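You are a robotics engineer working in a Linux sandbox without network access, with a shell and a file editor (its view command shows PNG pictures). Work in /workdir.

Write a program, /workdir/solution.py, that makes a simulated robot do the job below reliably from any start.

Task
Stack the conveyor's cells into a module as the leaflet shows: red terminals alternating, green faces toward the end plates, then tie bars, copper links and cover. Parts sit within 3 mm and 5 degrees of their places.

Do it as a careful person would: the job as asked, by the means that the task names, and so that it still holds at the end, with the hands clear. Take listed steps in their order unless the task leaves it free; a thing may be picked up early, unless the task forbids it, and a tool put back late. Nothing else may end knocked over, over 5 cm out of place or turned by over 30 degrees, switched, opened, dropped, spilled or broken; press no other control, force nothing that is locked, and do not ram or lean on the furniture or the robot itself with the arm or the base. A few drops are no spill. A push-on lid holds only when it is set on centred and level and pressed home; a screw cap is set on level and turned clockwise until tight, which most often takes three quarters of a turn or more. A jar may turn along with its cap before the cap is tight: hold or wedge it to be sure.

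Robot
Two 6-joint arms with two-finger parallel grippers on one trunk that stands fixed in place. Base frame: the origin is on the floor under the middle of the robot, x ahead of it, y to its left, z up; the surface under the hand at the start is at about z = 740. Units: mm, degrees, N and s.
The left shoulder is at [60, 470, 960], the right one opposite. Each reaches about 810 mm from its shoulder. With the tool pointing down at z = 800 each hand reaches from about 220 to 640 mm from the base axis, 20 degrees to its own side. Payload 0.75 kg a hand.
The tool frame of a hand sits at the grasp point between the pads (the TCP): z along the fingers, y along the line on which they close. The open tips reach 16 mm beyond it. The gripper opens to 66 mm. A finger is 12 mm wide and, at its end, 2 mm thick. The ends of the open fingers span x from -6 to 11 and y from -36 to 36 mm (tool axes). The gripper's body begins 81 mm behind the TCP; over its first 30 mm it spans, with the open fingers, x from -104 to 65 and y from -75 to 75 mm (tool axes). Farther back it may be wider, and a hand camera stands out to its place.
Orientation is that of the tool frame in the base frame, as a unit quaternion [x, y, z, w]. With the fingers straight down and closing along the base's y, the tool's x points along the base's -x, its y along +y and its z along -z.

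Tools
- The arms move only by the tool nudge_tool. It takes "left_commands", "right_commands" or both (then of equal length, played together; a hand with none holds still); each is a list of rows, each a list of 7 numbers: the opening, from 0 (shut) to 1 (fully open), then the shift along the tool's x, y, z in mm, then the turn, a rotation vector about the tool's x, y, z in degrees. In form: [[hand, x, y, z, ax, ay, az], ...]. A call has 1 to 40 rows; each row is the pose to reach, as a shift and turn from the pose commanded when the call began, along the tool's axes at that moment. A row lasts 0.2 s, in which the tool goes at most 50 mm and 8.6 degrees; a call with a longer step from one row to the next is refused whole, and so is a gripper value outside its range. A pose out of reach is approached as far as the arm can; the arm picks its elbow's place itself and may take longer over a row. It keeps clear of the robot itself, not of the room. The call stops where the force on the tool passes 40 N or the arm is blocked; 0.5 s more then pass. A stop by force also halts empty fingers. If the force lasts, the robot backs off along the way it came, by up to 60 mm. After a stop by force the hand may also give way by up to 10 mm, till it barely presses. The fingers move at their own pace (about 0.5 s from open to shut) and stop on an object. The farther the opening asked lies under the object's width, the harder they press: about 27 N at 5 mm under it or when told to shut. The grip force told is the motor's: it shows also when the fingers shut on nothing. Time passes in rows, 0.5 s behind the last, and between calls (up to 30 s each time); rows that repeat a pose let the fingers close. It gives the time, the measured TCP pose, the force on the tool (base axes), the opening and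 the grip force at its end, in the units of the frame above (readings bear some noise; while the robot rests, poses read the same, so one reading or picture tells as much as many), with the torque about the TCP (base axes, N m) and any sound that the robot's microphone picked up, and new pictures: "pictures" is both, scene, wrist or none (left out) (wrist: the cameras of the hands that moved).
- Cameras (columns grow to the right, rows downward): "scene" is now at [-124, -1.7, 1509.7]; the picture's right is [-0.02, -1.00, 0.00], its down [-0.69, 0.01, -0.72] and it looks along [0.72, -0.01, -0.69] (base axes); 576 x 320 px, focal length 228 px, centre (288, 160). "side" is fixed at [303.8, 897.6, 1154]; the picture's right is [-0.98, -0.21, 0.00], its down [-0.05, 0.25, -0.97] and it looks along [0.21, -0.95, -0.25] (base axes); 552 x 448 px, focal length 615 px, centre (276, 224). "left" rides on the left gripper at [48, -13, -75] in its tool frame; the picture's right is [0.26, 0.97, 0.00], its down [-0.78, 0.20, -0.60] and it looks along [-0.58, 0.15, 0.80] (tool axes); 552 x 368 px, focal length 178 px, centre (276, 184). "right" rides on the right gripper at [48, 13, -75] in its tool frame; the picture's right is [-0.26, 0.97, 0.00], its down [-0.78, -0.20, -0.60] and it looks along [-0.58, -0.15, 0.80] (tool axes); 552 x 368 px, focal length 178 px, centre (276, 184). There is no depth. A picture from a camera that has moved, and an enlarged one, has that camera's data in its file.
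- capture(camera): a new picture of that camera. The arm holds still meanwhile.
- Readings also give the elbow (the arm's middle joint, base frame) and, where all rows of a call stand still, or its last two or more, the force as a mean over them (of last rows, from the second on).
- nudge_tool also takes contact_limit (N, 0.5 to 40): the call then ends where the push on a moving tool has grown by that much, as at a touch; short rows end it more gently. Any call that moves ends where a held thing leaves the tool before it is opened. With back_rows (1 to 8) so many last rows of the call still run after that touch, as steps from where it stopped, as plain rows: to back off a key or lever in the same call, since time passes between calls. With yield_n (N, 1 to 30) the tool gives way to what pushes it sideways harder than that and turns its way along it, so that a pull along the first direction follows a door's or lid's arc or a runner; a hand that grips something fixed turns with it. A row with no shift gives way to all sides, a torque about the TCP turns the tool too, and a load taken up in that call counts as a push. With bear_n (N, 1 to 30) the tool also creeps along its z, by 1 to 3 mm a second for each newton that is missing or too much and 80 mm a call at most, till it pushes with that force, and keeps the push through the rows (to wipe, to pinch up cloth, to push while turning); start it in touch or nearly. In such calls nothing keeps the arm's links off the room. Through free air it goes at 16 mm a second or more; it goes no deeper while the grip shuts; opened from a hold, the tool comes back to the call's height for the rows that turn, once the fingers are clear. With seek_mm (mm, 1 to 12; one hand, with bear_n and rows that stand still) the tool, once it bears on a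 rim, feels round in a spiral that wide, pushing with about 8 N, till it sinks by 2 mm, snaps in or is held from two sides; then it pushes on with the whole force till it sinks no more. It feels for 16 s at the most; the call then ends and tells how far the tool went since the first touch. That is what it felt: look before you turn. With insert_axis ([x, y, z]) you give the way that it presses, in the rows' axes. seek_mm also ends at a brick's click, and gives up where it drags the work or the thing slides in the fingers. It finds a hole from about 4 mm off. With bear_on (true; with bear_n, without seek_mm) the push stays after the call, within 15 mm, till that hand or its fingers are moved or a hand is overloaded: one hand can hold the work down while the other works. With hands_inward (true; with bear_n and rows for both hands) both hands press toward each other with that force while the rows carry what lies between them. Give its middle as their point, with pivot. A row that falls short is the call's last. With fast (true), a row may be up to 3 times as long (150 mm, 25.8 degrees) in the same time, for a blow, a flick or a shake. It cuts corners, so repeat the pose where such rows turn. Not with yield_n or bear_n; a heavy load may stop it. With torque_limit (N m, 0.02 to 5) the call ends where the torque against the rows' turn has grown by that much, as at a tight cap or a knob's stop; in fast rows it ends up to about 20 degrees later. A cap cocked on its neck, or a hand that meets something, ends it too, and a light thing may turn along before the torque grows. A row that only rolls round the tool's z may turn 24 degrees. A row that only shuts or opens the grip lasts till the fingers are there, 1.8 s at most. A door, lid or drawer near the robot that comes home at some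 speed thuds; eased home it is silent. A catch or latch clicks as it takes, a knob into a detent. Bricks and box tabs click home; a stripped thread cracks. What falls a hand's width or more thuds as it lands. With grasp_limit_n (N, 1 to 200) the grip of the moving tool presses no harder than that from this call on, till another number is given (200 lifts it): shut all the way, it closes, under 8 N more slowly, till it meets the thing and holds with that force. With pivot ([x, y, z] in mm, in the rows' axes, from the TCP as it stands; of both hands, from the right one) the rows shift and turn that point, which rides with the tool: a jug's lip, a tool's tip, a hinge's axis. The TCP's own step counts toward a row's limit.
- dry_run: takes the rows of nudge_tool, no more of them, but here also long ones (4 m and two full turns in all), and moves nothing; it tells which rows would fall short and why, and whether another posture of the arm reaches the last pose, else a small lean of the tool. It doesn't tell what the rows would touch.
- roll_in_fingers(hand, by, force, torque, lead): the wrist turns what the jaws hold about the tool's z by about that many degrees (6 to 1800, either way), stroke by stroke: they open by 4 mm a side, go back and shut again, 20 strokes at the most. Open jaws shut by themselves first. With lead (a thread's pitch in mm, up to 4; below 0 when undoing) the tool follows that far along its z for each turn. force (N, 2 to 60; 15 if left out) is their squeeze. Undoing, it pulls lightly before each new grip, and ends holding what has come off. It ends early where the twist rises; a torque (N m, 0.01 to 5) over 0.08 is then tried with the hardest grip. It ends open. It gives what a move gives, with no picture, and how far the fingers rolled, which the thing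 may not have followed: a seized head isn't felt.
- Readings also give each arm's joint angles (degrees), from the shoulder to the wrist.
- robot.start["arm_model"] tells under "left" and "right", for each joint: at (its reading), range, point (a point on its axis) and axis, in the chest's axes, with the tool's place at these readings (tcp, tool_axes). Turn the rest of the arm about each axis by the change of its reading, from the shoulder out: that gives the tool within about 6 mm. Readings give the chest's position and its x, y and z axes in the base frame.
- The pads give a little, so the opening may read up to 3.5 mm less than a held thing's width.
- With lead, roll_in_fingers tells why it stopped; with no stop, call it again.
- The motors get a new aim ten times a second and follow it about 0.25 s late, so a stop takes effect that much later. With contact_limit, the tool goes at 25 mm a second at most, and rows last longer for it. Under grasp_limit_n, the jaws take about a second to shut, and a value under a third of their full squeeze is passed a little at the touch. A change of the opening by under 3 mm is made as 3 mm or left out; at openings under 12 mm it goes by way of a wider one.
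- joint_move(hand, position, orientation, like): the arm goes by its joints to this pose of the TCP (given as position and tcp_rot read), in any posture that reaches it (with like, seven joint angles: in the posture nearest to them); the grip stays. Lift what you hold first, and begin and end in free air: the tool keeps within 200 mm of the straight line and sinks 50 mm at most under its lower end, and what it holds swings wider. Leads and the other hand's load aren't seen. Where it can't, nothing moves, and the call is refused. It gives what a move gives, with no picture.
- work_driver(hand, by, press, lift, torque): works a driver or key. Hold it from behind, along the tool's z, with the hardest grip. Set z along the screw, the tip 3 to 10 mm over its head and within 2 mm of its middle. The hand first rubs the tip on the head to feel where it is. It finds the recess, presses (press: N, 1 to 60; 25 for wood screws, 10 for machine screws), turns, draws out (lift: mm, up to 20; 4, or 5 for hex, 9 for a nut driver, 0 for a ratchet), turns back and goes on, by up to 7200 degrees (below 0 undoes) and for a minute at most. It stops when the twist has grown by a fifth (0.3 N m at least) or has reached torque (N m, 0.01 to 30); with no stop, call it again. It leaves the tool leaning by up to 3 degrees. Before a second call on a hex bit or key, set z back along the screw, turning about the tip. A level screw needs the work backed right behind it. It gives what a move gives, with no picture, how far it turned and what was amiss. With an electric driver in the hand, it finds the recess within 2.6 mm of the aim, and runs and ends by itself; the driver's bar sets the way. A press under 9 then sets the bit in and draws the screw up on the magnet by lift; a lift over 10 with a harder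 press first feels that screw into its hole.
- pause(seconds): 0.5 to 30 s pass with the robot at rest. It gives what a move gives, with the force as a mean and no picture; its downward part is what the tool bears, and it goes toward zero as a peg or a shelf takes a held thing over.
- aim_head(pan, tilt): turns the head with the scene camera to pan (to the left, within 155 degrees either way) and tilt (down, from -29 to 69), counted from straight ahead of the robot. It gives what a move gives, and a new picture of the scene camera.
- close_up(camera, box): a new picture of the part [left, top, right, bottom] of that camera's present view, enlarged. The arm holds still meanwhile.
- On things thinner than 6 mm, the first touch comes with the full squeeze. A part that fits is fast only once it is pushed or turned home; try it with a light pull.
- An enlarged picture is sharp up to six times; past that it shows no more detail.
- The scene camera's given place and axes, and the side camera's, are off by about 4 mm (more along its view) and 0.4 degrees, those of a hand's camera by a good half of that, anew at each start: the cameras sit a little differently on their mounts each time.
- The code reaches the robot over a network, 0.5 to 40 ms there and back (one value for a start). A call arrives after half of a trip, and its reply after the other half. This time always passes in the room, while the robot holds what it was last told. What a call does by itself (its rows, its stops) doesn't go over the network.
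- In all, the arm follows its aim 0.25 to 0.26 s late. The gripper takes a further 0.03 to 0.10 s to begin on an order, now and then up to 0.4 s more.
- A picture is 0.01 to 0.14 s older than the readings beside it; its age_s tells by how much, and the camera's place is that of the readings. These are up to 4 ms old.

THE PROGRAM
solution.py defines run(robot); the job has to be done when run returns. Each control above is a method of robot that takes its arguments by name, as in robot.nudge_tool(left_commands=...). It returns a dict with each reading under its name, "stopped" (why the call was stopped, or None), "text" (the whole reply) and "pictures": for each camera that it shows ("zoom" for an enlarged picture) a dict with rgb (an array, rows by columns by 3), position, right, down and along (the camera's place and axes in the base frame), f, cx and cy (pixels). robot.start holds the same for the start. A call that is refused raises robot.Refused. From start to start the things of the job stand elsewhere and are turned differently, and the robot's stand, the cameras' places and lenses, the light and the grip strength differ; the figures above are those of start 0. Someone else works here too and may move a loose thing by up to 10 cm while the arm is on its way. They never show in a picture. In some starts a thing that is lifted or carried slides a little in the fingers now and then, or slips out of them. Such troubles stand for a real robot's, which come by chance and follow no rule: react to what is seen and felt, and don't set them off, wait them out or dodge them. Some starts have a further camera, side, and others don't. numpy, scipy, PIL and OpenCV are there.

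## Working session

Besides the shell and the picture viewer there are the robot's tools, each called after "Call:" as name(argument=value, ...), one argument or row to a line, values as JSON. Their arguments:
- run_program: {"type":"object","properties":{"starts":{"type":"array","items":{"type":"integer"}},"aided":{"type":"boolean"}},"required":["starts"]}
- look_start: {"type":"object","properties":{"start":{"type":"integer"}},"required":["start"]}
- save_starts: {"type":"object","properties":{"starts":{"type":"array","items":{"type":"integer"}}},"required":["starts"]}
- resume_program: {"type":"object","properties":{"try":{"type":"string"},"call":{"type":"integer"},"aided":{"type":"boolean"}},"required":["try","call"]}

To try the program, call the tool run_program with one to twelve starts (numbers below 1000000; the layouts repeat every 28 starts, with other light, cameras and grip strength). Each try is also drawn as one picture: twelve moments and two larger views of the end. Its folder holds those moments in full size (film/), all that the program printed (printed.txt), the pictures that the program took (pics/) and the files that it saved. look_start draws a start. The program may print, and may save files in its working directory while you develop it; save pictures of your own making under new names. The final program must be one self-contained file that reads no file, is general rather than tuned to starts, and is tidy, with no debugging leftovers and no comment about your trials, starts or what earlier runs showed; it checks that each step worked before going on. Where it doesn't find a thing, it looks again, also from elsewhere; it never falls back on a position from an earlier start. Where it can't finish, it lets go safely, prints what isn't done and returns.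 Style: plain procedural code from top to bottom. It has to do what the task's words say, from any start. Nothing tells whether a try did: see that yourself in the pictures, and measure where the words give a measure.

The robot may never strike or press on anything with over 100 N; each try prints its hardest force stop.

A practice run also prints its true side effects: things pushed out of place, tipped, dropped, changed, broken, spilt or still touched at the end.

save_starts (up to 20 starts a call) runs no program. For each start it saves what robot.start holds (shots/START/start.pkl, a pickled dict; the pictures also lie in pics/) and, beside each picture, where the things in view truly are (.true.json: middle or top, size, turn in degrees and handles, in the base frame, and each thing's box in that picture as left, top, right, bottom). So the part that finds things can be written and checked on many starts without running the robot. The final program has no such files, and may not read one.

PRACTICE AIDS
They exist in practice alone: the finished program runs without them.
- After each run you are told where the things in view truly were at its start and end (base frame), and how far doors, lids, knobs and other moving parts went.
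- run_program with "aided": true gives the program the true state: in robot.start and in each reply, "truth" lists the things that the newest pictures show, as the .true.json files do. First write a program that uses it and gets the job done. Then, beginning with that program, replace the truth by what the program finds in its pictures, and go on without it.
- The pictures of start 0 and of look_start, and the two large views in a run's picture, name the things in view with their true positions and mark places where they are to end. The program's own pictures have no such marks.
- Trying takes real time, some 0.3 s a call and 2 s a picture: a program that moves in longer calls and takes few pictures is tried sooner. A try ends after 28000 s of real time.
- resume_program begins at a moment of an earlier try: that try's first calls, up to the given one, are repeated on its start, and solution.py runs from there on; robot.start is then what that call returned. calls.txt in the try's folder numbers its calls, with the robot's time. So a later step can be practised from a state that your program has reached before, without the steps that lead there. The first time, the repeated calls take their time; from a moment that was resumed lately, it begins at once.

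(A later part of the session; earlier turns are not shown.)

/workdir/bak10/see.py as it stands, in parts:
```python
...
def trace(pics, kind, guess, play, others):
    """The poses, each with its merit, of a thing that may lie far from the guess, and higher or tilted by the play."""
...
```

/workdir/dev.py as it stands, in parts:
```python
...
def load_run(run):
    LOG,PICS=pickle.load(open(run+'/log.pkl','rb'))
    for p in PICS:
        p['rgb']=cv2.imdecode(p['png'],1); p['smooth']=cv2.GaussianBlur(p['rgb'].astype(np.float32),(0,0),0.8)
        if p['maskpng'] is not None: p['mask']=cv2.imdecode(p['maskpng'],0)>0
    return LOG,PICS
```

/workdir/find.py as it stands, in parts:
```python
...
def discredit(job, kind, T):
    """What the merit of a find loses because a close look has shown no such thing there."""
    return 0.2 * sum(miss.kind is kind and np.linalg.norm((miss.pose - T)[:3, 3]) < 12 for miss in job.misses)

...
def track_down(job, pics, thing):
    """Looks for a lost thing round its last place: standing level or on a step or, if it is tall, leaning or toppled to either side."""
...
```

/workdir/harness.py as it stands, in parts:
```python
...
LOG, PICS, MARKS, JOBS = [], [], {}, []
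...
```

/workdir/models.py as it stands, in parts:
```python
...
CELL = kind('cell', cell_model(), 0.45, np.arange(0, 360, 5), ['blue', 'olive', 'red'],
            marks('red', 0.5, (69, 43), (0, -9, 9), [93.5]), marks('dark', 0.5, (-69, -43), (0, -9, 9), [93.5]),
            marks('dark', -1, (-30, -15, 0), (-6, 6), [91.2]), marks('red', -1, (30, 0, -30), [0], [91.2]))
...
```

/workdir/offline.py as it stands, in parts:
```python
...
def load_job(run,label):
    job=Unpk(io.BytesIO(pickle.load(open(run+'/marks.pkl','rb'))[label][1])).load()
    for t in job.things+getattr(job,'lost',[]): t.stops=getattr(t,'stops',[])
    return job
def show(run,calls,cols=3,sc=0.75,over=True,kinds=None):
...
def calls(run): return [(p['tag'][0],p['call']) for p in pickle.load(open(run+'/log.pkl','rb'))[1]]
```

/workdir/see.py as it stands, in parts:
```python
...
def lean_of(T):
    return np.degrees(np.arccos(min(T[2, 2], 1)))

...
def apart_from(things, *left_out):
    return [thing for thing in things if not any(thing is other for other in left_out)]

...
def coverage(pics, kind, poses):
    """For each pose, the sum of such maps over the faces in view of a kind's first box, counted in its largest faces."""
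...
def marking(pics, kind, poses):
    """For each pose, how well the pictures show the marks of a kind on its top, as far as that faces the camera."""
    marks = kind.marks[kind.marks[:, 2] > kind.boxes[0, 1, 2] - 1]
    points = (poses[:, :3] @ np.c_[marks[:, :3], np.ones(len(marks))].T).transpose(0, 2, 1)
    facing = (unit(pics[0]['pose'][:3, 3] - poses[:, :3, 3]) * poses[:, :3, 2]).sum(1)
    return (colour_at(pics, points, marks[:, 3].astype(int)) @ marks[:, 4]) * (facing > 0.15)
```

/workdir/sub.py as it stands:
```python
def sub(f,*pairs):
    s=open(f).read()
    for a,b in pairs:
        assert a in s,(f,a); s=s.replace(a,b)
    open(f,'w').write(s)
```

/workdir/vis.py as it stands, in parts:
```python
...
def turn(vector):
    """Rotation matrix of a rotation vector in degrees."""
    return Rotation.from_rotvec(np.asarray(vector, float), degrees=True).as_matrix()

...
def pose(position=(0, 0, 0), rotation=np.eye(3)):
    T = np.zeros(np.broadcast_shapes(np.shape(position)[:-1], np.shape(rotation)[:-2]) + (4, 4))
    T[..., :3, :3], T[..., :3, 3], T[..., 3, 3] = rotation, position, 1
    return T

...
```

Call:
run_program(
  starts=[112,141,118,115],
)

```text
start 112: the program ran to its end; ended at 223 s after 128 calls; force stops 0; side effects: none; picture: runs/047_start112/film.png
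truly, at the start (base frame, mm): green-faced short cell middle [333.0, 117.0, 842.0], turned -180.0 degrees; short cell middle [405.0, 117.0, 842.0], turned -180.0 degrees; short cell middle [477.0, 117.0, 842.0], turned -180.0 degrees; short cell middle [549.0, 117.0, 842.0], turned -180.0 degrees; short cell middle [333.0, 283.0, 842.0], turned -180.0 degrees; short cell middle [405.0, 283.0, 842.0], turned -180.0 degrees; short cell middle [549.0, 283.0, 842.0], turned -180.0 degrees; green-faced short cell middle [477.0, 283.0, 842.0], turned -180.0 degrees; eared end plate middle [663.0, -214.0, 802.0], turned -12.0 degrees; tie bar middle [412.0, -541.0, 745.0], turned -89.0 degrees; eared end plate middle [608.0, -101.0, 802.0], turned 0.0 degrees; tie bar middle [464.0, -539.0, 745.0], turned -84.0 degrees; copper link middle [282.0, -592.0, 745.0], turned 112.0 degrees; copper link middle [360.0, -454.0, 745.0], turned -114.0 degrees; copper link middle [286.0, -519.0, 745.0], turned 72.0 degrees; copper link middle [308.0, -714.0, 745.0], turned -10.0 degrees
truly, at the end (base frame, mm): green-faced short cell middle [452.0, -220.0, 816.0], turned -30.0 degrees; short cell middle [358.0, 114.0, 815.0], turned -90.0 degrees; short cell middle [477.0, 117.0, 842.0], turned -180.0 degrees; short cell middle [549.0, 117.0, 842.0], turned -180.0 degrees; short cell middle [333.0, 283.0, 842.0], turned -180.0 degrees; short cell middle [405.0, 283.0, 842.0], turned -180.0 degrees; short cell middle [549.0, 283.0, 842.0], turned -180.0 degrees; green-faced short cell middle [477.0, 283.0, 842.0], turned -180.0 degrees; eared end plate middle [663.0, -214.0, 802.0], turned -12.0 degrees; tie bar middle [412.0, -541.0, 745.0], turned -89.0 degrees; eared end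 plate middle [608.0, -101.0, 802.0], turned 0.0 degrees; tie bar middle [464.0, -539.0, 745.0], turned -84.0 degrees; copper link middle [282.0, -592.0, 745.0], turned 112.0 degrees; copper link middle [360.0, -454.0, 745.0], turned -114.0 degrees; copper link middle [286.0, -519.0, 745.0], turned 72.0 degrees; copper link middle [308.0, -714.0, 745.0], turned -10.0 degrees

start 141: the program ran to its end; ended at 390 s after 175 calls; force stops 0; side effects: none; picture: runs/047_start141/film.png
truly, at the start (base frame, mm): green-faced short cell middle [333.0, 167.0, 842.0], turned -180.0 degrees; short cell middle [405.0, 167.0, 842.0], turned -180.0 degrees; short cell middle [477.0, 167.0, 842.0], turned -180.0 degrees; short cell middle [549.0, 167.0, 842.0], turned -180.0 degrees; short cell middle [333.0, 333.0, 842.0], turned -180.0 degrees; short cell middle [405.0, 333.0, 842.0], turned -180.0 degrees; short cell middle [549.0, 333.0, 842.0], turned -180.0 degrees; green-faced short cell middle [477.0, 333.0, 842.0], turned -180.0 degrees; eared end plate middle [655.0, -165.0, 802.0], turned 0.0 degrees; tie bar middle [400.0, -455.0, 745.0], turned -90.0 degrees; eared end plate middle [590.0, -58.0, 802.0], turned 5.0 degrees; tie bar middle [454.0, -482.0, 745.0], turned -89.0 degrees; copper link middle [297.0, -157.0, 745.0], turned -64.0 degrees; copper link middle [293.0, -403.0, 745.0], turned 97.0 degrees; copper link middle [299.0, -515.0, 745.0], turned -153.0 degrees; copper link middle [350.0, -643.0, 745.0], turned 8.0 degrees
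truly, at the end (base frame, mm): green-faced short cell middle [435.0, -56.0, 816.0], turned -180.0 degrees; short cell middle [333.0, 168.0, 842.0], turned -180.0 degrees; short cell middle [477.0, 167.0, 842.0], turned -180.0 degrees; short cell middle [549.0, 167.0, 842.0], turned -180.0 degrees; short cell middle [333.0, 333.0, 842.0], turned -180.0 degrees; short cell middle [405.0, 333.0, 842.0], turned -180.0 degrees; short cell middle [549.0, 333.0, 842.0], turned -180.0 degrees; green-faced short cell middle [477.0, 333.0, 842.0], turned -180.0 degrees; eared end plate middle [655.0, -165.0, 802.0], turned 0.0 degrees; tie bar middle [400.0, -455.0, 745.0], turned -90.0 degrees; eared end plate middle [590.0, -58.0, 802.0], turned 5.0 degrees; tie bar middle [454.0, -482.0, 745.0], turned -89.0 degrees; copper link middle [297.0, -157.0, 745.0], turned -64.0 degrees; copper link middle [293.0, -403.0, 745.0], turned 97.0 degrees; copper link middle [299.0, -515.0, 745.0], turned -153.0 degrees; copper link middle [350.0, -643.0, 745.0], turned 8.0 degrees

start 118: the program ran to its end; ended at 302 s after 133 calls; force stops 0; side effects: none; picture: runs/047_start118/film.png
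truly, at the start (base frame, mm): green-faced short cell middle [333.0, 217.0, 842.0], turned -180.0 degrees; short cell middle [405.0, 217.0, 842.0], turned -180.0 degrees; short cell middle [477.0, 217.0, 842.0], turned -180.0 degrees; short cell middle [549.0, 217.0, 842.0], turned -180.0 degrees; short cell middle [333.0, 383.0, 842.0], turned -180.0 degrees; short cell middle [405.0, 383.0, 842.0], turned -180.0 degrees; short cell middle [549.0, 383.0, 842.0], turned -180.0 degrees; green-faced short cell middle [477.0, 383.0, 842.0], turned -180.0 degrees; eared end plate middle [667.0, -129.0, 802.0], turned 0.0 degrees; tie bar middle [399.0, -389.0, 745.0], turned -86.0 degrees; eared end plate middle [601.0, -30.0, 802.0], turned 12.0 degrees; tie bar middle [448.0, -402.0, 745.0], turned -87.0 degrees; copper link middle [295.0, -239.0, 745.0], turned -73.0 degrees; copper link middle [305.0, -92.0, 745.0], turned 117.0 degrees; copper link middle [323.0, -411.0, 745.0], turned -76.0 degrees; copper link middle [282.0, -488.0, 745.0], turned -83.0 degrees
truly, at the end (base frame, mm): green-faced short cell middle [436.0, -34.0, 816.0], turned -180.0 degrees; short cell middle [353.0, 215.0, 811.0], turned -173.0 degrees; short cell middle [477.0, 217.0, 842.0], turned -180.0 degrees; short cell middle [549.0, 217.0, 842.0], turned -180.0 degrees; short cell middle [333.0, 383.0, 842.0], turned -180.0 degrees; short cell middle [405.0, 383.0, 842.0], turned -180.0 degrees; short cell middle [549.0, 383.0, 842.0], turned -180.0 degrees; green-faced short cell middle [477.0, 383.0, 842.0], turned -180.0 degrees; eared end plate middle [667.0, -129.0, 802.0], turned 0.0 degrees; tie bar middle [399.0, -389.0, 745.0], turned -86.0 degrees; eared end plate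 middle [601.0, -30.0, 802.0], turned 12.0 degrees; tie bar middle [448.0, -402.0, 745.0], turned -87.0 degrees; copper link middle [295.0, -239.0, 745.0], turned -73.0 degrees; copper link middle [305.0, -92.0, 745.0], turned 117.0 degrees; copper link middle [323.0, -411.0, 745.0], turned -76.0 degrees; copper link middle [282.0, -488.0, 745.0], turned -83.0 degrees

start 115: the program ran to its end; ended at 295 s after 159 calls; force stops 0; side effects: none; picture: runs/047_start115/film.png
truly, at the start (base frame, mm): green-faced short cell middle [333.0, 67.0, 842.0], turned -180.0 degrees; short cell middle [405.0, 67.0, 842.0], turned -180.0 degrees; short cell middle [477.0, 67.0, 842.0], turned -180.0 degrees; short cell middle [549.0, 67.0, 842.0], turned -180.0 degrees; short cell middle [333.0, 233.0, 842.0], turned -180.0 degrees; short cell middle [405.0, 233.0, 842.0], turned -180.0 degrees; short cell middle [549.0, 233.0, 842.0], turned -180.0 degrees; green-faced short cell middle [477.0, 233.0, 842.0], turned -180.0 degrees; eared end plate middle [610.0, -333.0, 802.0], turned 2.0 degrees; tie bar middle [400.0, -555.0, 745.0], turned -90.0 degrees; eared end plate middle [672.0, -174.0, 802.0], turned 12.0 degrees; tie bar middle [458.0, -549.0, 745.0], turned -87.0 degrees; copper link middle [290.0, -400.0, 745.0], turned -9.0 degrees; copper link middle [372.0, -741.0, 745.0], turned 119.0 degrees; copper link middle [347.0, -540.0, 745.0], turned 73.0 degrees; copper link middle [294.0, -700.0, 745.0], turned -56.0 degrees
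truly, at the end (base frame, mm): green-faced short cell middle [453.0, -198.0, 816.0], turned -30.0 degrees; short cell middle [359.0, 59.0, 815.0], turned -90.0 degrees; short cell middle [477.0, 67.0, 842.0], turned -180.0 degrees; short cell middle [549.0, 67.0, 842.0], turned -180.0 degrees; short cell middle [333.0, 233.0, 842.0], turned -180.0 degrees; short cell middle [405.0, 233.0, 842.0], turned -180.0 degrees; short cell middle [549.0, 233.0, 842.0], turned -180.0 degrees; green-faced short cell middle [477.0, 233.0, 842.0], turned -180.0 degrees; eared end plate middle [610.0, -333.0, 802.0], turned 2.0 degrees; tie bar middle [400.0, -555.0, 745.0], turned -90.0 degrees; eared end plate middle [672.0, -174.0, 802.0], turned 12.0 degrees; tie bar middle [458.0, -549.0, 745.0], turned -87.0 degrees; copper link middle [290.0, -400.0, 745.0], turned -9.0 degrees; copper link middle [372.0, -741.0, 745.0], turned 119.0 degrees; copper link middle [347.0, -540.0, 745.0], turned 73.0 degrees; copper link middle [294.0, -700.0, 745.0], turned -56.0 degrees
```

```bash
cd /workdir && for s in 112 141 118 115; do echo "=== $s"; sed -n '/TOPPLE/,$p' runs/047_start$s/out.txt | grep -v "trace\|travel\|hunt\|routes" | cut -c1-200 | head -48; done
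```

```text
=== 112
TOPPLE 2.682178739800411 18.59742774039263 0.44963771022901344 -22
  sight 0.9 [-0.75 -0.3  -0.26 -0.16  0.3   0.16]
  gap 26.2 31.0 [-0.42  0.04 -0.45 -0.03  0.02  0.07]
  held 0.91 [-0.32 -0.42  0.11 -0.    0.11 -0.01] [0.46 0.31 0.15 0.2  0.29 0.09] 0 26.2
LOST cell [414.98 115.85 819.  ]
FOUND cell [399.68 118.97 810.97] 90 [-15.3    3.12  -8.03  -0.18 -89.87   0.72]
== flat0 call 103 t 162 wall 251 cpu 40 {'joint_move': 8, 'aim_head': 1, 'close_up': 42, 'nudge_tool': 155}
STATE [400.0, 119.0, 811.0] 90 -0.01 0
PLAN RISE l c10 h-66 slip -30 cell [399.68 118.97 810.97]
  sight 0.85 [-1.51 -0.16  0.17  1.26 -0.09  0.03]
  sight 0.75 [ 0.79 -1.44 -0.12 -1.22  0.3  -0.21]
  gap 6.4 [-0.78 -0.32 -0.11 -0.17  0.08 -0.27]
  swung 6.4
  sink 9 0.1
  held 0.87 [ 6.32  3.99  2.98  0.19  6.91 -1.35] [1.09 0.53 0.48 0.25 0.69 0.09] 58 6.4
  steady [403.55 121.18 798.42] [0.   0.13] -0.022615901222651925 [-25.2   -5.03  -0.42   1.36  -7.29  19.97] 6.4
   >> 119 nudge_tool stopped in row 13 (left hand): the held thing left the tool; the commanded pose is now the measured one
STOP [372.84 154.85 891.49] [ 37.81  43.01  62.38  15.6  102.25  57.24] 0.0
tip_up: the part has slipped out of the fingers
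LOST cell [364.7  122.92 768.06]
FOUND cell [329.92 109.03 816.33] 91 [-34.78 -13.9   48.27 131.51   7.72 107.77]
STATE [330.0, 109.0, 816.0] 91 0.14 0
== end call 128 t 222 wall 348 cpu 59 {'joint_move': 8, 'aim_head': 1, 'close_up': 48, 'nudge_tool': 226}
=== 141
TOPPLE 2.682178739800411 10.862635335628987 0.02229218369786201 -22
  sight 0.88 [-0.56  0.17 -0.51 -0.12  0.26  0.55]
  gap 26.2 23.6 [-0.94  0.39  0.9   0.06  0.07  0.05]
  held 0.85 [-0.36 -0.26  0.51  0.11 -0.05  0.03] [0.46 0.35 0.17 0.23 0.29 0.11] 0 26.2
LOST cell [411.42 156.64 819.  ]
FOUND cell [398.73 154.46 810.98] 90 [-12.68  -2.18  -8.02  -1.14 -90.01   0.03]
== flat0 call 83 t 169 wall 266 cpu 54 {'joint_move': 8, 'aim_head': 2, 'close_up': 33, 'nudge_tool': 164}
STATE [399.0, 154.0, 811.0] 90 0.01 0
PLAN RISE l c10 h-44 slip -30 cell [398.73 154.46 810.98]
  sight 0.87 [-0.65  0.21 -1.73 -0.42  0.13 -0.04]
  sight 0.79 [-0.89  0.51  1.52  1.02 -0.04  0.1 ]
  gap 6.8 [-1.21  0.2  -0.47  0.37  0.24 -0.09]
  swung 6.8
  sink 9 0.5
  held 0.81 [-5.87 -1.94  1.96 -0.34 -6.2   0.45] [0.45 0.2  0.11 0.09 0.24 0.16] 187 6.8
  steady [402.66 157.27 799.08] [0.   0.12] 0.012449709506402635 [-27.79  -5.04  -1.08   1.08  -6.88  21.96] 6.8
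  sink 9 5.0
  held 0.83 [-0.03  0.98  0.03 -0.37  0.17  0.47] [0.16 0.18 0.11 0.09 0.12 0.11] 1 6.5
  steady [379.18 162.49 798.13] [ 0.01 -0.01] -0.3733624142468332 [ 0.    0.   -0.13 -0.82  0.02  0.  ] 6.5
LOST cell [379.18 162.49 798.13]
FOUND cell [388.35 164.89 790.69] 0 [ 9.18  2.4  -7.44 -0.82  0.02  0.02]
STATE [388.0, 165.0, 791.0] 0 -0.37 0
TOPPLE 2.682178739800411 8.350733328183148 2.5514881378771683 -22
  sight 0.88 [-7.7  -1.95  6.48  0.06 -0.    0.35]
  gap 26.2 22.7 [ 0.41 -0.12  0.03  0.1   0.25 -0.26]
  held 0.86 [-0.45 -0.46  0.18  0.23 -0.05 -0.15] [0.45 0.33 0.16 0.22 0.28 0.11] 0 26.2
LOST cell [408.9  156.64 819.  ]
FOUND cell [391.98 148.61 828.43] 94 [-16.93  -8.03   9.43  -2.66 -93.87  -0.89]
== flat1 call 126 t 275 wall 436 cpu 87 {'joint_move': 8, 'aim_head': 2, 'close_up': 43, 'nudge_tool': 289}
STATE [392.0, 149.0, 828.0] 94 0.04 0
PLAN RISE l c10 h-44 slip -30 cell [391.98 148.61 828.43]
  sight 0.87 [  7.17   5.96 -17.66   2.25   2.39   1.73]
  sight 0.78 [-1.16  0.37  0.3   1.04  1.14 -0.03]
  gap 6.8 [-0.91 -0.07 -0.05 -0.1  -1.12 -0.1 ]
  swung 6.8
  sink 9 0.2
  held 0.82 [-3.75 -2.39  2.06 -0.31 -5.23 -0.04] [0.48 0.21 0.11 0.09 0.26 0.16] 132 6.8
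  steady [404.99 157.23 798.4 ] [0.  0.1] 0.006395281159281699 [-27.75  -5.21  -0.4    0.94  -5.8   21.97] 6.8
  sink 9 4.8
  held 0.84 [-2.25  2.47  0.21 -0.47 -0.29  1.98] [0.16 0.18 0.11 0.09 0.12 0.12] 3 6.5
  steady [378.56 162.25 797.79] [0.   0.01] -0.36151330778824586 [ 0.    0.    0.21  0.02 -0.67 -0.  ] 6.5
LOST cell [378.56 162.25 797.79]
FOUND cell [387.86 164.6  790.72] 0 [ 9.3   2.35 -7.07  0.02 -0.67  0.04]
STATE [388.0, 165.0, 791.0] 0 -0.36 0
  sight 0.91 [-8.01 -2.74  6.08 -0.08 -0.03  0.44]
  gap 26.2 23.2 [ 0.82  0.03 -0.21 -0.09  0.14 -0.08]
  held 0.83 [ 0.57 -0.36  0.09  0.07  0.12 -0.07] [0.43 0.23 0.12 0.15 0.27 0.1 ] 0 26.2
  held 0.81 [ 0.54 -0.35  0.09  0.06  0.11 -0.08] [0.42 0.25 0.12 0.16 0.26 0.1 ] 0 26.2
=== 118
TOPPLE 2.682178739800411 4.01862031567196 1.2363629286330546 -22
  sight 0.88 [-0.52  0.41 -0.74  0.3   0.22 -0.02]
  gap 26.1 24.9 [ 0.05  0.57 -0.27 -0.04  0.4  -0.04]
  held 0.87 [-0.25  0.01  0.42  0.03 -0.5  -0.03] [0.46 0.34 0.16 0.23 0.29 0.1 ] 1 26.1
LOST cell [409.12 214.84 819.  ]
FOUND cell [406.07 213.04 811.04] 89 [ -3.05  -1.8   -7.96   0.68 -89.22  -1.18]
== flat0 call 87 t 153 wall 229 cpu 38 {'joint_move': 7, 'aim_head': 2, 'close_up': 32, 'nudge_tool': 147}
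STATE [406.0, 213.0, 811.0] 89 0.01 0
PLAN RISE l c10 h-24 slip -30 cell [406.07 213.04 811.04]
  sight 0.86 [-0.62  0.79 -1.77 -0.03 -0.81 -0.06]
  sight 0.75 [ 0.15 -0.36  1.75  0.5  -0.02 -0.15]
  gap 6.6 [-0.37 -0.23  0.3  -0.43  1.01 -0.1 ]
  swung 6.6
  sink 9 5.4
  held 0.86 [ 4.84  2.73  6.41  0.34  3.86 -2.21] [1.55 0.99 0.76 0.29 0.96 0.07] 12 6.6
  steady [412.74 211.79 789.61] [0.02 0.02] -0.01662154509512814 [ 0.    0.    8.39 -1.12 -0.95 -0.01] 6.6
LOST cell [412.74 211.79 789.61]
FOUND cell [409.09 210.63 790.11] 0 [-3.65 -1.17  0.5  -1.12 -0.95  0.12]
STATE [409.0, 211.0, 790.0] 0 -0.02 0
TOPPLE 2.682178739800411 -1.1752840668313034 -2.0753027139830493 -22
  sight 0.89 [-3.51 -0.17 -0.84  0.29  0.27  0.17]
  gap 26.1 25.2 [ 0.29 -0.31  0.87  0.05  0.23  0.  ]
  held 0.85 [-0.23  0.18  0.12  0.05 -0.42  0.1 ] [0.46 0.33 0.16 0.22 0.29 0.1 ] 1 26.1
LOST cell [403.92 214.84 819.  ]
FOUND cell [321.44 207.91 822.35] 79 [-82.48  -6.93   3.35  -0.19  78.8   -4.57]
== flat1 call 124 t 247 wall 375 cpu 71 {'joint_move': 7, 'aim_head': 2, 'close_up': 42, 'nudge_tool': 246}
STATE [321.0, 208.0, 822.0] 79 0.06 0
PLAN RISE l c8 h-42 slip 0 cell [321.44 207.91 822.35]
  sight 0.39 [-1.61  3.32  3.82 -3.67  4.95  2.11]
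LOST cell [321.44 207.91 822.35]
carry: the cell is no longer there
FAILED
FOUND cell [317.7  217.47 811.05] 91 [ -3.74   9.56 -11.3    5.66  11.82  -0.5 ]
STATE [318.0, 217.0, 811.0] 91 0.06 0
== end call 133 t 302 wall 459 cpu 99 {'joint_move': 7, 'aim_head': 2, 'close_up': 47, 'nudge_tool': 297}
=== 115
TOPPLE 2.682178739800411 1.6069436841942895 1.017239854788146 -22
  sight 0.87 [ 0.15 -0.15  0.26  0.13  0.26  0.41]
  gap 26.2 32.9 [0.06 0.15 0.15 0.2  0.04 0.01]
  held 0.86 [ 0.3  -0.23  0.48  0.11 -0.12 -0.02] [0.46 0.33 0.16 0.23 0.29 0.12] 0 26.2
LOST cell [405.44  69.02 819.  ]
FOUND cell [402.41  65.94 811.17] 90 [ -3.02  -3.08  -7.83   0.33 -89.76  -0.38]
== flat0 call 110 t 174 wall 266 cpu 44 {'joint_move': 8, 'aim_head': 2, 'close_up': 40, 'nudge_tool': 167}
STATE [402.0, 66.0, 811.0] 90 0.0 0
PLAN RISE l c11 h-65 slip -45 cell [402.41  65.94 811.17]
  sight 0.88 [-0.48  0.14 -1.28 -0.24  0.32 -0.15]
  sight 0.73 [-0.15 -1.37  1.26  0.46 -0.3   0.1 ]
  gap 6.5 [-0.07  0.06 -0.19 -0.1  -0.28  0.08]
  swung 6.5
  sink 9 0.2
  held 0.76 [ 3.09  4.07  1.23 -0.17  5.49 -1.51] [1.17 0.64 0.58 0.28 0.73 0.08] 55 6.5
  steady [410.54  68.62 797.86] [0.01 0.1 ] -0.02035171703412075 [-25.21  -4.98   0.14   0.35  -5.94  19.94] 6.5
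   >> 126 nudge_tool stopped in row 5 (left hand): the held thing left the tool; the commanded pose is now the measured one
STOP [401.43 105.54 942.92] [ 39.67  47.88  39.98  18.63 111.88  54.97] 0.0
tip_up: the part has slipped out of the fingers
LOST cell [396.27  57.87 823.9 ]
FOUND cell [411.13  75.84 811.45] 91 [ 14.86  17.97 -12.45   2.03 -97.05 -14.68]
STATE [411.0, 76.0, 811.0] 91 0.04 0
PLAN RISE l c13 h-25 slip -60 cell [411.13  75.84 811.45]
  sight 0.8 [-0.98 -0.4   0.16 -0.86 -0.59  0.14]
  sight 0.74 [-0.32 -1.79  0.62  1.01  1.29 -0.46]
  gap 6.5 [-0.13  0.77 -0.06 -0.2   0.98 -0.47]
  swung 6.1
  sink 9 1.4
  held 0.88 [ 0.78  0.38 -1.02 -0.31 -0.11 -4.86] [0.17 0.33 0.21 0.15 0.11 0.09] 25 6.1
  steady [421.7   72.16 798.63] [-0. -0.] -0.039620014946593486 [-30.33   5.2   -0.63   0.32   0.19 -24.  ] 6.1
   >> 150 nudge_tool stopped in row 5 (left hand): the held thing left the tool; the commanded pose is now the measured one
STOP [418.88  16.49 930.76] [52.35 48.1  38.83 -2.94 89.58 50.91] 0.0
tip_up: the part has slipped out of the fingers
LOST cell [423.06  71.24 816.37]
FOUND cell [338.38  60.86 811.74] 89 [-84.68 -10.38  -4.63 125.8    3.5  128.63]
STATE [338.0, 61.0, 812.0] 89 0.02 0
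== end call 159 t 295 wall 452 cpu 78 {'joint_move': 10, 'aim_head': 2, 'close_up': 52, 'nudge_tool': 303}
```

```bash
cd /workdir && cat find.py && cat a59.py && python3 -c "
from offline import *
print(calls('runs/047_start118')[-16:])"
```

```text
from hand import *
PARTS = ((CELL, 8), (PLATE, 2), (COVER, 1), (BAR, 2), (LINK, 7))
VIEWS = [(0, 0, 0, 220), (60, 25, 0, 200), (120, 10, 20, 200), (60, 0, -20, 180), (0, 35, 0, 260), (-60, 10, 20, 200), (-120, 20, -20, 200), (-60, 0, 0, 260)]
ATTITUDES = [((0, 0), (0, 0)), ((0, 0), (-50, 50)), ((-50, -8), (-12, 12)), ((8, 50), (-12, 12)), ((-100, -65), (-20, 20)), ((65, 100), (-20, 20)),
             ((-90, -90), (0, 0)), ((90, 90), (0, 0))]
DICE = np.random.default_rng(2)

def nearest_arm(job, point):
    return min(job.arms, key=lambda arm: np.linalg.norm(shoulder(arm.name) - point))

def view_from(job, arm, middle, yaw, lean, roll, height):
    """Takes the hand to where its camera looks down on a point."""
    out = unit((middle - shoulder(arm.name)) * [1, 1, 0])
    R = turn(lean * np.cross(out, Z) + roll * out) @ turn((yaw + np.degrees(np.arctan2(out[1], out[0]))) * Z) @ DOWN
    ray = R @ (-0.3, 0, 1)
    T = pose(middle + ray * (max(middle[2] + height, TABLE + 260) - middle[2]) / ray[2] - R @ MOUNT[arm.name][:3, 3], R)
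    T[2, 3] = max(T[2, 3], TABLE + 205)
    poses = pose(np.outer(np.arange(0, 200, 8), -out)) @ T
    easy = strain(reading_for(arm, poses)) < -4
    need(easy.any(), 'the viewpoint is out of reach')
    make_room(job, arm)
    travel(job, arm, poses[easy.argmax()])

def calibrate(job, arm, things, origin):
    """Finds the arm's errors from pictures of things whose places are known. Tells whether enough of them served."""
    model, sights = group(things, origin), []
    corners = apply(origin, model.edges[::10, :3])

    def misses(error):
        return np.concatenate([error / ERRORS] + [root @ difference(seen, camera(arm, q, error)) for q, seen, root in sights])
    for view in VIEWS:
        if not attempt(view_from, job, arm, np.r_[corners[:, :2].mean(0), np.median(corners[:, 2])], *view):
            continue
        pic = wrist_picture(job, arm, corners, 30)
        fitted, share, information = best_fit([pic], model, origin, doubt(pic, origin), solids(apart_from(job.things, *things)))
        print(' ', arm.name, round(share, 2), difference(fitted, origin).round(1))  #dbg
        if share > 0.5:
            A = lever(origin[:3, 3] - pic['pose'][:3, 3])
            cov = np.linalg.inv(A.T @ information @ A + 1e-4 * np.eye(6)) + spread(0.3, 0.1)
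            sights.append((arm.q, origin @ inv(fitted) @ pic['pose'], np.linalg.cholesky(np.linalg.inv(cov)).T))
            result = least_squares(misses, arm.error, loss='soft_l1', f_scale=2)
            arm.error, arm.spread = result.x, np.linalg.inv(result.jac.T @ result.jac)
    print(arm.error.round(2), misses(arm.error)[15:].std())  #dbg
    return len(sights) >= 3

def overview(job):
    return scene_pictures(job, apply(job.base.pose, [(0, 390, 100), (50, 0, 20), (30, -400, 0)]), 850)

def work_area(job):
    return job.base.pose[:2, 3] - (260, 700), job.base.pose[:2, 3] + (380, 700)

def mark_green(job, pics):
    """Takes the two cells whose sides have shown the most green for the green ones."""
    for cell, pic in product(loose(job, CELL), pics):
        points, eye = apply(cell.pose, list(product((-50, -25, 0, 25, 50), [14], (55, 65, 74)))), pic['pose'][:3, 3]
        if unit(eye - points[0]) @ cell.pose[:3, 1] > 0.25:
            cell.olive = max(cell.olive, (colour_at([pic], points, COLOURS.index('olive')) * ~hidden(eye, points, solids(job.things))).mean())
    cells = sorted((thing for thing in job.things + job.lost if thing.kind is CELL), key=lambda cell: -cell.olive)
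    for rank, cell in enumerate(cells):
        cell.green = rank < 2 and cell.olive > 0.3
    job.greens = sum(cell.green for cell in cells)

def survey(job, pan, tilt):
    """Finds the fixture and the parts by the scene camera. Tells whether it saw the fixture and the conveyor's cells."""
    job.scene = {**as_picture(job.robot.aim_head(pan=pan, tilt=tilt)['pictures']['scene']), 'doubt': spread(5, 0.4)}
    job.things, job.lost = detect([job.scene], BASE, TABLE, ((150, -800), (900, 600)), 1), []
    if not job.things:
        return False
    base = job.base = job.things[0]
    pics = scene_pictures(job, [base.pose[:3, 3] + (0, 15, 20)], 450)
    T = best_fit(pics, BASE, base.pose, doubt(pics[0], base.pose))[0]
    base.pose, base.fixed = upright(T, TABLE), True
    job.scene.update(pose=base.pose @ inv(T) @ job.scene['pose'], doubt=spread(1, 0.08))
    pics = overview(job)
    for kind, count in PARTS:
        found = detect(pics, kind, BELT if kind is CELL else TABLE, work_area(job), count, job.things)
        print(kind.name, len(found))  #dbg
        job.things += found
        job.lost += [part(kind, base.pose @ pose((200, -100, 0))) for _ in range(count - len(found))]
    if len(loose(job, CELL)) < 5:
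        return False
    mark_green(job, pics)
    furnish(job, loose(job, CELL))
    return True

def furnish(job, cells):
    """Marks out the conveyor with its end stop, the leaflet behind the parts, and the free table top."""
    frame = job.base.pose
    belt = apply(inv(frame), np.vstack([outline(cell) for cell in cells]))
    parts = apply(inv(frame), np.vstack([outline(thing) for thing in job.things if thing.kind is not CELL]))
    back = max(parts[parts[:, 1] > -200, 0].max(), 230)
    leaflet = [((back + 10 + x, -220, 0), (back + 40 + x, 320, 1.5 * x)) for x in range(0, 200, 10)]
    lo, hi = job.conveyor = np.array([belt.min(0) - (45, 32, 50), np.r_[belt.max(0)[:2] + (45, 60), belt[:, 2].min() + 8]])
    job.furniture.append((frame, np.array([job.conveyor, (lo, (hi[0], lo[1] + 28, hi[2] + 12))] + leaflet)))
    row = [cell.pose[1, 3] for cell in cells]
    lanes = [cell.pose @ pose((x, 0, 0), turn(yaw * Z)) for cell in cells for x in range(-75, 76, 25) for yaw in (0, 180)]
    job.lanes = np.array([lane for lane in lanes if min(row) - 5 < lane[1, 3] < max(row) + 5])
    xs = np.arange(-112, -300, -3)
    uv = np.rint(project(job.scene, apply(frame, list(product(xs, range(-300, 101, 20), [0]))))).astype(int).clip(0, 2 * job.scene['centre'].astype(int))
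    shade = np.median(job.scene['smooth'][uv[:, 1], uv[:, 0]].sum(1).reshape(len(xs), -1), 1)
    job.table = np.array([(xs[(shade[2:] - shade[:-2]).argmin()] + 12, parts[:, 1].min()), (back, hi[1])])
    print('table', job.table.round().tolist(), 'green', [round(float(cell.olive), 2) for cell in cells])  #dbg

def discredit(job, kind, T):
    """What the merit of a find loses because a close look has shown no such thing there."""
    return 0.2 * sum(miss.kind is kind and np.linalg.norm((miss.pose - T)[:3, 3]) < 12 for miss in job.misses)

def regain(job, thing, T):
    print('FOUND', thing.kind.name, T[:3, 3], round(lean_of(T)), difference(T, thing.pose))  #dbg
    thing.pose, thing.merit, job.things, job.lost = T, 1, job.things + [thing], apart_from(job.lost, thing)

def resting_place(pics, bare, kind, guess, roll, pitch, ground):
    """The pose round a guess, rolled and pitched within ranges and resting on a height map, at which a thing best covers its colours."""
    points, (lo, hi) = shell(kind.boxes[:1], 30), np.transpose([roll, pitch])
    steps = np.c_[DICE.normal(size=(5000, 3)) * 50, DICE.uniform(lo, hi, (5000, 2))]
    for _ in range(8):
        steps[:, 3:] = steps[:, 3:].clip(lo, hi)
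        rotations = turn(steps[:, 2:3] * Z) @ guess[:3, :3] @ turn(steps[:, 4:] * Y)
        poses = tipped(kind, pose(guess[:3, 3] + steps[:, :3] * (1, 1, 0), rotations), steps[:, 3])
        poses = pose(-np.outer(headroom(ground, poses, points), Z)) @ poses
        heights = poses[:, 2] @ np.r_[points.mean(0), 1]
        order = np.argsort((np.linalg.norm(steps[:, :3], axis=1) + heights) / 1500 - coverage(bare, kind, poses) - 0.3 * marking(pics, kind, poses))[:24]
        steps = np.vstack([steps[order], np.repeat(steps[order], 20, 0) + DICE.normal(size=(480, 5)) * (0.4 * steps[order].std(0) + 1)])
    return poses[order[0]]

def track_down(job, pics, thing):
    """Looks for a lost thing round its last place: standing level or on a step or, if it is tall, leaning or toppled to either side."""
    kind, others, ground = thing.kind, solids(job.things), cv2.erode(relief(job, job.things)[0], np.ones((11, 11)))
    bare, below, finds = [unexplained(pic, kind, others[1:]) for pic in pics], upright(thing.pose, level_under(job, thing.pose)), []
    places = [resting_place(pics, bare, kind, below, *ranges, ground) for ranges in ATTITUDES[:None if kind.hinges else 2]]
    starts = [(upright(T, level_under(job, T)), 0.3, size) for T, size in ((below, 20), (places[0], 8))]
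    starts += [(T, 5, 6) for T in [below, thing.pose] + places[:6]] + [(T, 0.5, 8) for T in places[6:]]
    for start, play, size in starts:
        T = best_fit(pics, looks(kind, start, thing.green), start, spread((size, size, play), play, size), others)[0]
        fits = [fit(pics, looks(kind, T, thing.green), T, spread((3, 3, play / 2), play / 2, 2), others) for T in (T, T @ pose(rotation=turn(180 * Z)))]
        T, share, _ = max(fits, key=lambda result: result[1] + 0.1 * (looks(kind, result[0], thing.green) is GREEN_FACE_UP))
        sunk = np.clip(level_under(job, T) - T[2, 3] - 2, 0, 8)
        finds.append((share + 0.07 * (play < 1) - 0.03 * sunk - discredit(job, kind, T), coverage(bare, kind, T[None])[0], T))
        print('  trace', play, np.round(finds[-1][:2], 2), T[:3, 3].round(), T[2, :2], start[:3, 3].round(), start[2, :2], coverage(bare, kind, start[None]), marking(pics, kind, start[None]))  #dbg
    fullest = max(0.4, *(covered for _, covered, _ in finds))
    merit, T = max(((share * min(covered / fullest + 0.3, 1), T) for share, covered, T in finds), key=lambda find: find[0])
    job.trace = merit, T  #dbg
    if merit > max(kind.share, 0.55) + 0.05 and not any(other.kind is kind and same(kind, other.pose, T) for other in job.things):
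        regain(job, thing, T if lean_of(T) > 2 else upright(T, T[2, 3]))

def recognise(job, pics):
    """Gives the lost parts the places at which the pictures show new things of their kinds."""
    for thing in job.lost:
        if thing.merit:
            track_down(job, pics, thing)
    for (kind, _), level in product(PARTS, (TABLE, BELT, TABLE + FLOOR, TABLE + FLOOR + 95)):
        count = sum(thing.kind is kind for thing in job.lost)
        for new in detect(pics, kind, level, work_area(job), count + 1, job.things) if count else ():
            lost = [thing for thing in job.lost if thing.kind is kind]
            if lost and abs(level_under(job, new.pose) - level) < 5 and new.merit - discredit(job, kind, new.pose) > 0.9 * kind.share:
                regain(job, min(lost, key=lambda thing: np.linalg.norm(thing.pose[:2, 3] - new.pose[:2, 3])), new.pose)
    mark_green(job, pics)

def review(job, thing, view):
    """Takes a close look at a loose thing from above."""
    arm = nearest_arm(job, thing.pose[:3, 3])
    view_from(job, arm, thing.pose[:3, 3], *view)
    sight(job, arm, thing)

def wanting(job):
    return bool(job.lost) or job.greens < 2

def search(job):
    """Looks for lost parts and for the green faces: by the scene camera and by the hands' cameras from several sides, in turns."""
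    job.searched, places = True, apply(job.base.pose, list(product((200, -100), (-350, -100, 150, 400), [0])))
    for view in VIEWS[::2]:
        if not wanting(job):
            break
        for arm in job.arms:
            attempt(park, job, arm)
        recognise(job, overview(job) + scene_pictures(job, [thing.pose[:3, 3] for thing in job.lost if thing.merit], 450))
        hint = upright(job.lost[-1].pose, TABLE)[:3, 3] if job.lost else job.lanes[:, :3, 3].mean(0)
        for middle in sorted([hint, *places], key=lambda place: np.linalg.norm(place - hint)):
            arm = nearest_arm(job, middle)
            if wanting(job) and attempt(view_from, job, arm, middle, *view[:3], 300):
                recognise(job, [wrist_picture(job, arm, middle[None], 600)])
from offline import *
import find as F, sys
ims=[]
for s in sys.argv[1:]:
    run='runs/045_start'+s; LOG,P=load_run(run); job=load_job(run,'flat0'); n=pickle.load(open(run+'/marks.pkl','rb'))['flat0'][0]
    pics=[p for p in P if p['tag']=='scene' and n-4<p['call']<=n]
    A=[t for t in job.things if lean_of(t.pose)>20][0]; job.things=apart_from(job.things,A); job.lost=[A]; job.misses=[]
    A.pose=pose((325,A.pose[1,3],819),turn(90*Z)); t=time.time(); F.track_down(job,pics,A); print(s,'=>',job.trace[0],A.pose[:3,3],A.pose[2,:2],time.time()-t, plan_rise(job,A).cost)
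[('s', 103), ('s', 104), ('s', 105), ('s', 106), ('l', 108), ('l', 115), ('s', 121), ('s', 122), ('s', 123), ('s', 124), ('l', 126), ('s', 128), ('s', 129), ('s', 130), ('s', 131), ('l', 133)]
```

```bash
cd /workdir && sed -n '/flat0/,$p' runs/047_start118/out.txt | grep  "trace\|FOUND\|LOST" | cut -c1-200 | tail -30; python3 -c "
from offline import *
show('runs/047_start118',[124,126,131,133],cols=2,sc=1.1,kinds=['cell'])"
```

```text
  trace 5 [0.67 0.7 ] [321. 208. 822.] [-0.08  0.98] [320. 221. 814.] [0. 1.] [0.92] [0.]
  trace 0.5 [0.59 0.8 ] [406. 213. 811.] [-0. -1.] [407. 213. 811.] [ 0. -1.] [0.81] [1.]
  trace 0.5 [0.56 0.75] [314. 211. 812.] [-0.01 -1.  ] [322. 223. 811.] [0. 1.] [0.93] [0.]
FOUND cell [321.44 207.91 822.35] 79 [-82.48  -6.93   3.35  -0.19  78.8   -4.57]
LOST cell [321.44 207.91 822.35]
  trace 0.3 [ 0.41 -0.46] [241. 163. 790.] [-0.   -0.01] [321. 208. 790.] [0. 0.] [0.09] [0.]
  trace 0.3 [0.4  0.51] [350. 212. 790.] [ 0.   -0.01] [347. 210. 790.] [0. 0.] [0.48] [0.08]
  trace 5 [0.51 0.56] [310. 211. 796.] [ 0.01 -0.63] [321. 208. 790.] [0. 0.] [0.09] [0.]
  trace 5 [0.48 0.7 ] [320. 208. 825.] [-0.09  0.98] [321. 208. 822.] [-0.08  0.98] [0.7] [-0.]
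  trace 5 [0.38 0.54] [350. 216. 792.] [ 0.27 -0.04] [347. 210. 798.] [0. 0.] [0.57] [0.22]
  trace 5 [0.33 0.51] [334. 211. 816.] [-0.25  0.07] [331. 208. 817.] [0.26 0.  ] [0.58] [0.25]
  trace 5 [0.31 0.48] [337. 207. 811.] [0.03 0.03] [345. 202. 814.] [-0.19 -0.14] [0.48] [0.38]
  trace 5 [0.57 0.66] [301. 207. 809.] [-0.26 -0.67] [299. 209. 815.] [0.1  0.71] [0.75] [0.33]
  trace 5 [0.5  0.77] [403. 210. 815.] [-0.02 -1.  ] [404. 212. 827.] [ 0.   -0.98] [0.9] [1.]
  trace 5 [0.47 0.7 ] [321. 208. 822.] [-0.08  0.98] [318. 222. 813.] [-0.02  1.  ] [0.93] [0.]
  trace 0.5 [0.58 0.79] [406. 213. 811.] [-0. -1.] [406. 213. 811.] [ 0. -1.] [0.81] [1.]
  trace 0.5 [0.56 0.74] [314. 211. 812.] [-0.01 -1.  ] [321. 223. 811.] [0. 1.] [0.93] [0.]
  trace 0.3 [ 0.44 -0.06] [289. 238. 790.] [-0. -0.] [321. 208. 790.] [0. 0.] [-0.06] [0.]
  trace 0.3 [0.31 0.14] [357. 237. 790.] [0. 0.] [357. 243. 790.] [0. 0.] [0.23] [0.]
  trace 5 [0.37 0.16] [332. 216. 794.] [0.1  0.31] [321. 208. 790.] [0. 0.] [-0.06] [0.]
  trace 5 [0.63 0.26] [304. 213. 821.] [0. 1.] [321. 208. 822.] [-0.08  0.98] [0.05] [-0.]
  trace 5 [0.38 0.24] [334. 245. 793.] [-0.11  0.22] [357. 243. 798.] [0. 0.] [0.27] [0.08]
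  trace 5 [0.37 0.24] [334. 245. 793.] [-0.12  0.22] [356. 243. 799.] [-0.01  0.  ] [0.26] [0.08]
  trace 5 [0.47 0.31] [330. 210. 805.] [-0.17 -0.62] [334. 211. 809.] [ 0.04 -0.61] [0.37] [0.17]
  trace 5 [0.31 0.29] [321. 211. 805.] [-0.3  -0.75] [336. 211. 812.] [0.05 0.76] [0.35] [0.]
  trace 5 [0.3  0.29] [325. 189. 815.] [ 0.01 -1.  ] [331. 195. 813.] [-0.02 -1.  ] [0.62] [0.]
  trace 5 [0.48 0.38] [320. 215. 815.] [-0.02  0.99] [316. 222. 814.] [-0.02  1.  ] [0.52] [0.]
  trace 0.5 [0.39 0.44] [330. 191. 811.] [-0. -1.] [321. 193. 811.] [ 0. -1.] [0.57] [0.]
  trace 0.5 [0.63 0.33] [318. 217. 811.] [0. 1.] [316. 220. 811.] [0. 1.] [0.52] [0.]
FOUND cell [317.7  217.47 811.05] 91 [ -3.74   9.56 -11.3    5.66  11.82  -0.5 ]
```

View /workdir/tmp/m.png

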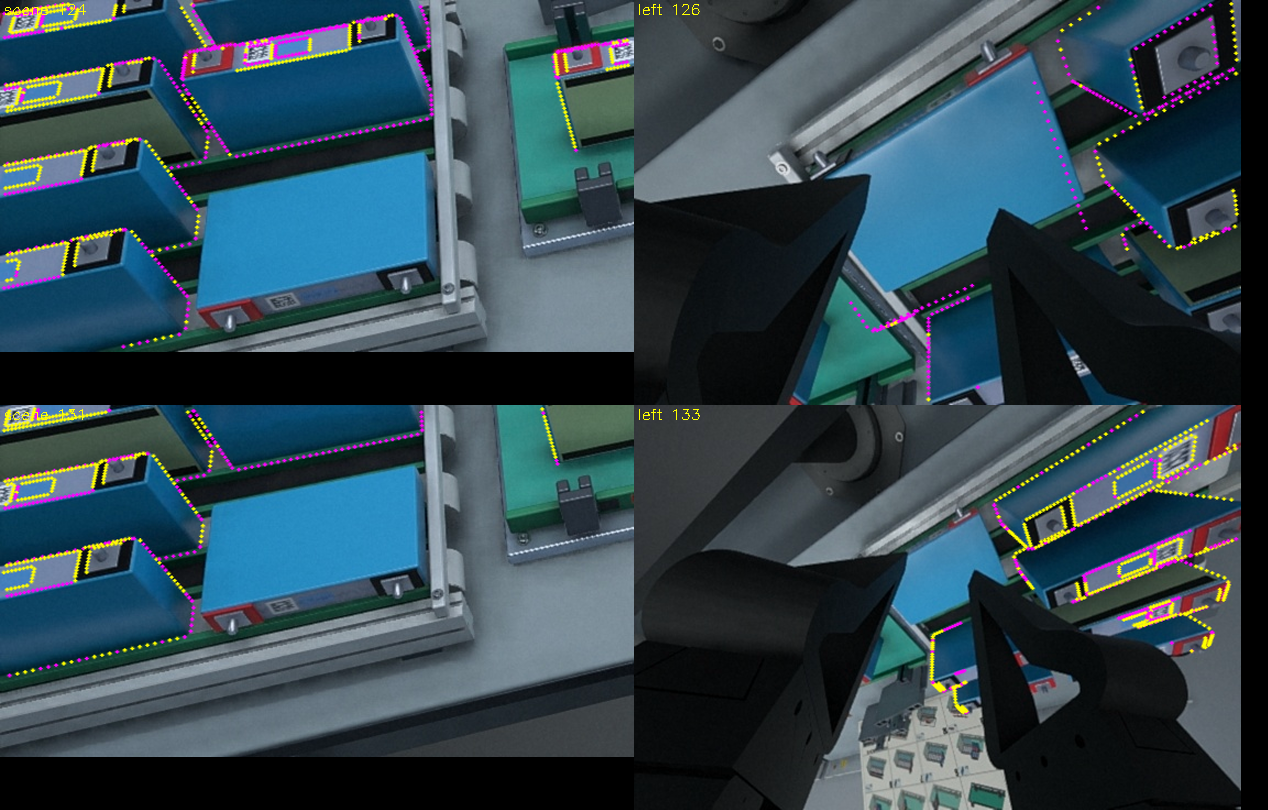

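```bash
cd /workdir && sed -n '/^def marking/,/^def detect/p' see.py; sed -n '/^def coverage/,/^$/p' see.py; cat a49.sh; cat a49.py 2>/dev/null | head -30
```

```text
def marking(pics, kind, poses):
    """For each pose, how well the pictures show the marks of a kind on its top, as far as that faces the camera."""
    marks = kind.marks[kind.marks[:, 2] > kind.boxes[0, 1, 2] - 1]
    points = (poses[:, :3] @ np.c_[marks[:, :3], np.ones(len(marks))].T).transpose(0, 2, 1)
    facing = (unit(pics[0]['pose'][:3, 3] - poses[:, :3, 3]) * poses[:, :3, 2]).sum(1)
    return (colour_at(pics, points, marks[:, 3].astype(int)) @ marks[:, 4]) * (facing > 0.15)
def coverage(pics, kind, poses):
    """For each pose, the sum of such maps over the faces in view of a kind's first box, counted in its largest faces."""
    (lo, hi), total = kind.boxes[0], 0
    for axis, side in product(range(3), (0, 1)):
        if (axis, side) != (2, 1) or not kind.hinges:
            points = np.array(list(product(*(np.linspace(a, b, 13)[1::2] if k != axis else [(a, b)[side]] for k, (a, b) in enumerate(zip(lo, hi))))))
            points = (poses[:, :3] @ np.c_[points, np.ones(36)].T).transpose(0, 2, 1)
            facing = np.maximum((unit(pics[0]['pose'][:3, 3] - points[:, 0]) * poses[:, :3, axis]).sum(1) * (2 * side - 1), 0)
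            values = np.array([colour_at([pic], points, 0, -2) for pic in pics]).max(0)
            total += facing * np.where(values > -2, values, 0).mean(1) * (hi - lo).min() / (hi - lo)[axis]
    return total

#!/bin/sh
export OPENBLAS_NUM_THREADS=1
A=""; B=""; n=0; for s in "$@"; do n=$((n+1)); if [ $((n%2)) = 1 ]; then A="$A $s"; else B="$B $s"; fi; done
python3 a49.py cA $A > tmp/cA.txt 2>&1 & python3 a49.py cB $B > tmp/cB.txt 2>&1; wait
python3 -c "
from offline import *
a,b=[pickle.load(open('tmp/c%s.pkl'%x,'rb')) for x in 'AB']; ims=[x for pair in zip(a,b+[None]) for x in pair if x]
save('tmp/m.png',mont([i[0] for i in ims],4,[i[1] for i in ims],1))"
"""track_down on tmp/cases: a49.py out k[:w] ..."""
from offline import *
import find as F, sys
ims=[]
for arg in sys.argv[2:]:
    k,w=(arg+':').split(':')[:2]
    run,n,T,pics,wrist=pickle.load(open('tmp/cases/%s.pkl'%k,'rb')); kind=KINDS[n]
    if w: pics=[wrist[int(w)]]
    job=load_job('runs/'+run,'end'); job.misses=[]
    if not hasattr(job,'conveyor'): job.conveyor=job.furniture[-1][1][0]
    thing=part(kind,T,1); job.lost=[thing]; job.stack=job.stack[:sum(np.abs((U-job.base.pose)[:2,3]).max()<120 and U[2,3]>760 and U[2,3]<770 and abs(U[0,3]-job.base.pose[0,3])<5 for n,U in pics[0]['things'])]
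    job.things=[job.base]+[part(KINDS[n],U) for n,U in pics[0]['things'][1:]]; others=solids(job.things)
    t=time.time(); print(arg,run,kind.name,T[:3,3]); F.track_down(job,pics,thing); merit,T=job.trace; print('   => %.2f'%merit,T[:3,3].round(),T[2,:2],'%.1fs'%(time.time()-t))
    c=apply(T,(0,0,50)); p=max(pics,key=lambda p:p['f']*(np.abs(project(p,c)-np.array(p['rgb'].shape[1::-1])/2)<np.array(p['rgb'].shape[1::-1])/2.3).all())
    im=overlay(p,kind,T,others,im=p['rgb'].copy()); size=np.array((300,230))*p['f']/np.linalg.norm(c-p['pose'][:3,3])/1.1
    im=cv2.resize(cv2.getRectSubPix(im,tuple(int(x) for x in size),tuple(float(x) for x in project(p,c))),(300,230))
    ims.append((im,'%s %.2f'%(arg,merit)))
pickle.dump(ims,open('tmp/%s.pkl'%sys.argv[1],'wb'))
```

```bash
cd /workdir && PYTHONPATH=. python3 - <<'E'
from sub import sub
sub('find.py',("""        finds.append((share + 0.07 * (play < 1) - 0.03 * sunk - discredit(job, kind, T), coverage(bare, kind, T[None])[0], T))
""","""        share += 0.07 * (play < 1) + 0.15 * (kind is CELL) * marking(pics, kind, T[None])[0] - 0.03 * sunk - discredit(job, kind, T)
        finds.append((share, coverage(bare, kind, T[None])[0], T))
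"""))
E
cat > a60.py <<'E'
from offline import *
import find as F, sys
for s in sys.argv[1:]:
    r,s,n=s.split(':'); n=int(n)
    run='runs/%s_start%s'%(r,s); LOG,P=load_run(run); job=load_job(run,'flat0')
    pics=[p for p in P if p['tag']=='scene' and n-4<p['call']<=n]
    A=[t for t in job.things if lean_of(t.pose)>20][0]; job.things=apart_from(job.things,A); job.lost=[A]; job.misses=[]
    A.pose=pose((400,A.pose[1,3],819),turn(90*Z)); t=time.time(); F.track_down(job,pics,A); print(s,'=>',job.trace[0],A.pose[:3,3],A.pose[2,:2],time.time()-t)
E
ls tmp/cases | tr '\n' ' '; export OPENBLAS_NUM_THREADS=1; (python3 a60.py 047:118:124 046:141:112 047:112:128 | grep "=>" &  python3 a60.py 046:118:112 046:112:208 047:115:159| grep "=>"; wait)
```

```text
0.pkl 1.pkl 10.pkl 11.pkl 12.pkl 13.pkl 14.pkl 15.pkl 16.pkl 17.pkl 18.pkl 19.pkl 2.pkl 20.pkl 21.pkl 22.pkl 23.pkl 24.pkl 25.pkl 26.pkl 27.pkl 28.pkl 29.pkl 3.pkl 30.pkl 31.pkl 32.pkl 33.pkl 34.pkl 35.pkl 36.pkl 4.pkl 5.pkl 6.pkl 7.pkl 8.pkl 9.pkl 118 => 0.8839404846283186 [405.24 212.06 811.22] [-0.01 -1.  ] 15.562671184539795
141 => 0.9021814906781821 [402.17 156.88 810.9 ] [-0.01 -1.  ] 14.27706241607666
112 => 0.9713394766400832 [403.55 119.23 810.69] [-0.02 -1.  ] 13.687308073043823
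118 => 0.8790159361824932 [406.29 220.7  810.68] [-0. -1.] 15.57690691947937
112 => 0.9691649539945133 [394.57 117.2  811.25] [-0. -1.] 14.441967964172363
115 => 0.9328554637384325 [412.04  64.02 810.66] [-0.03 -1.  ] 14.085177183151245
```

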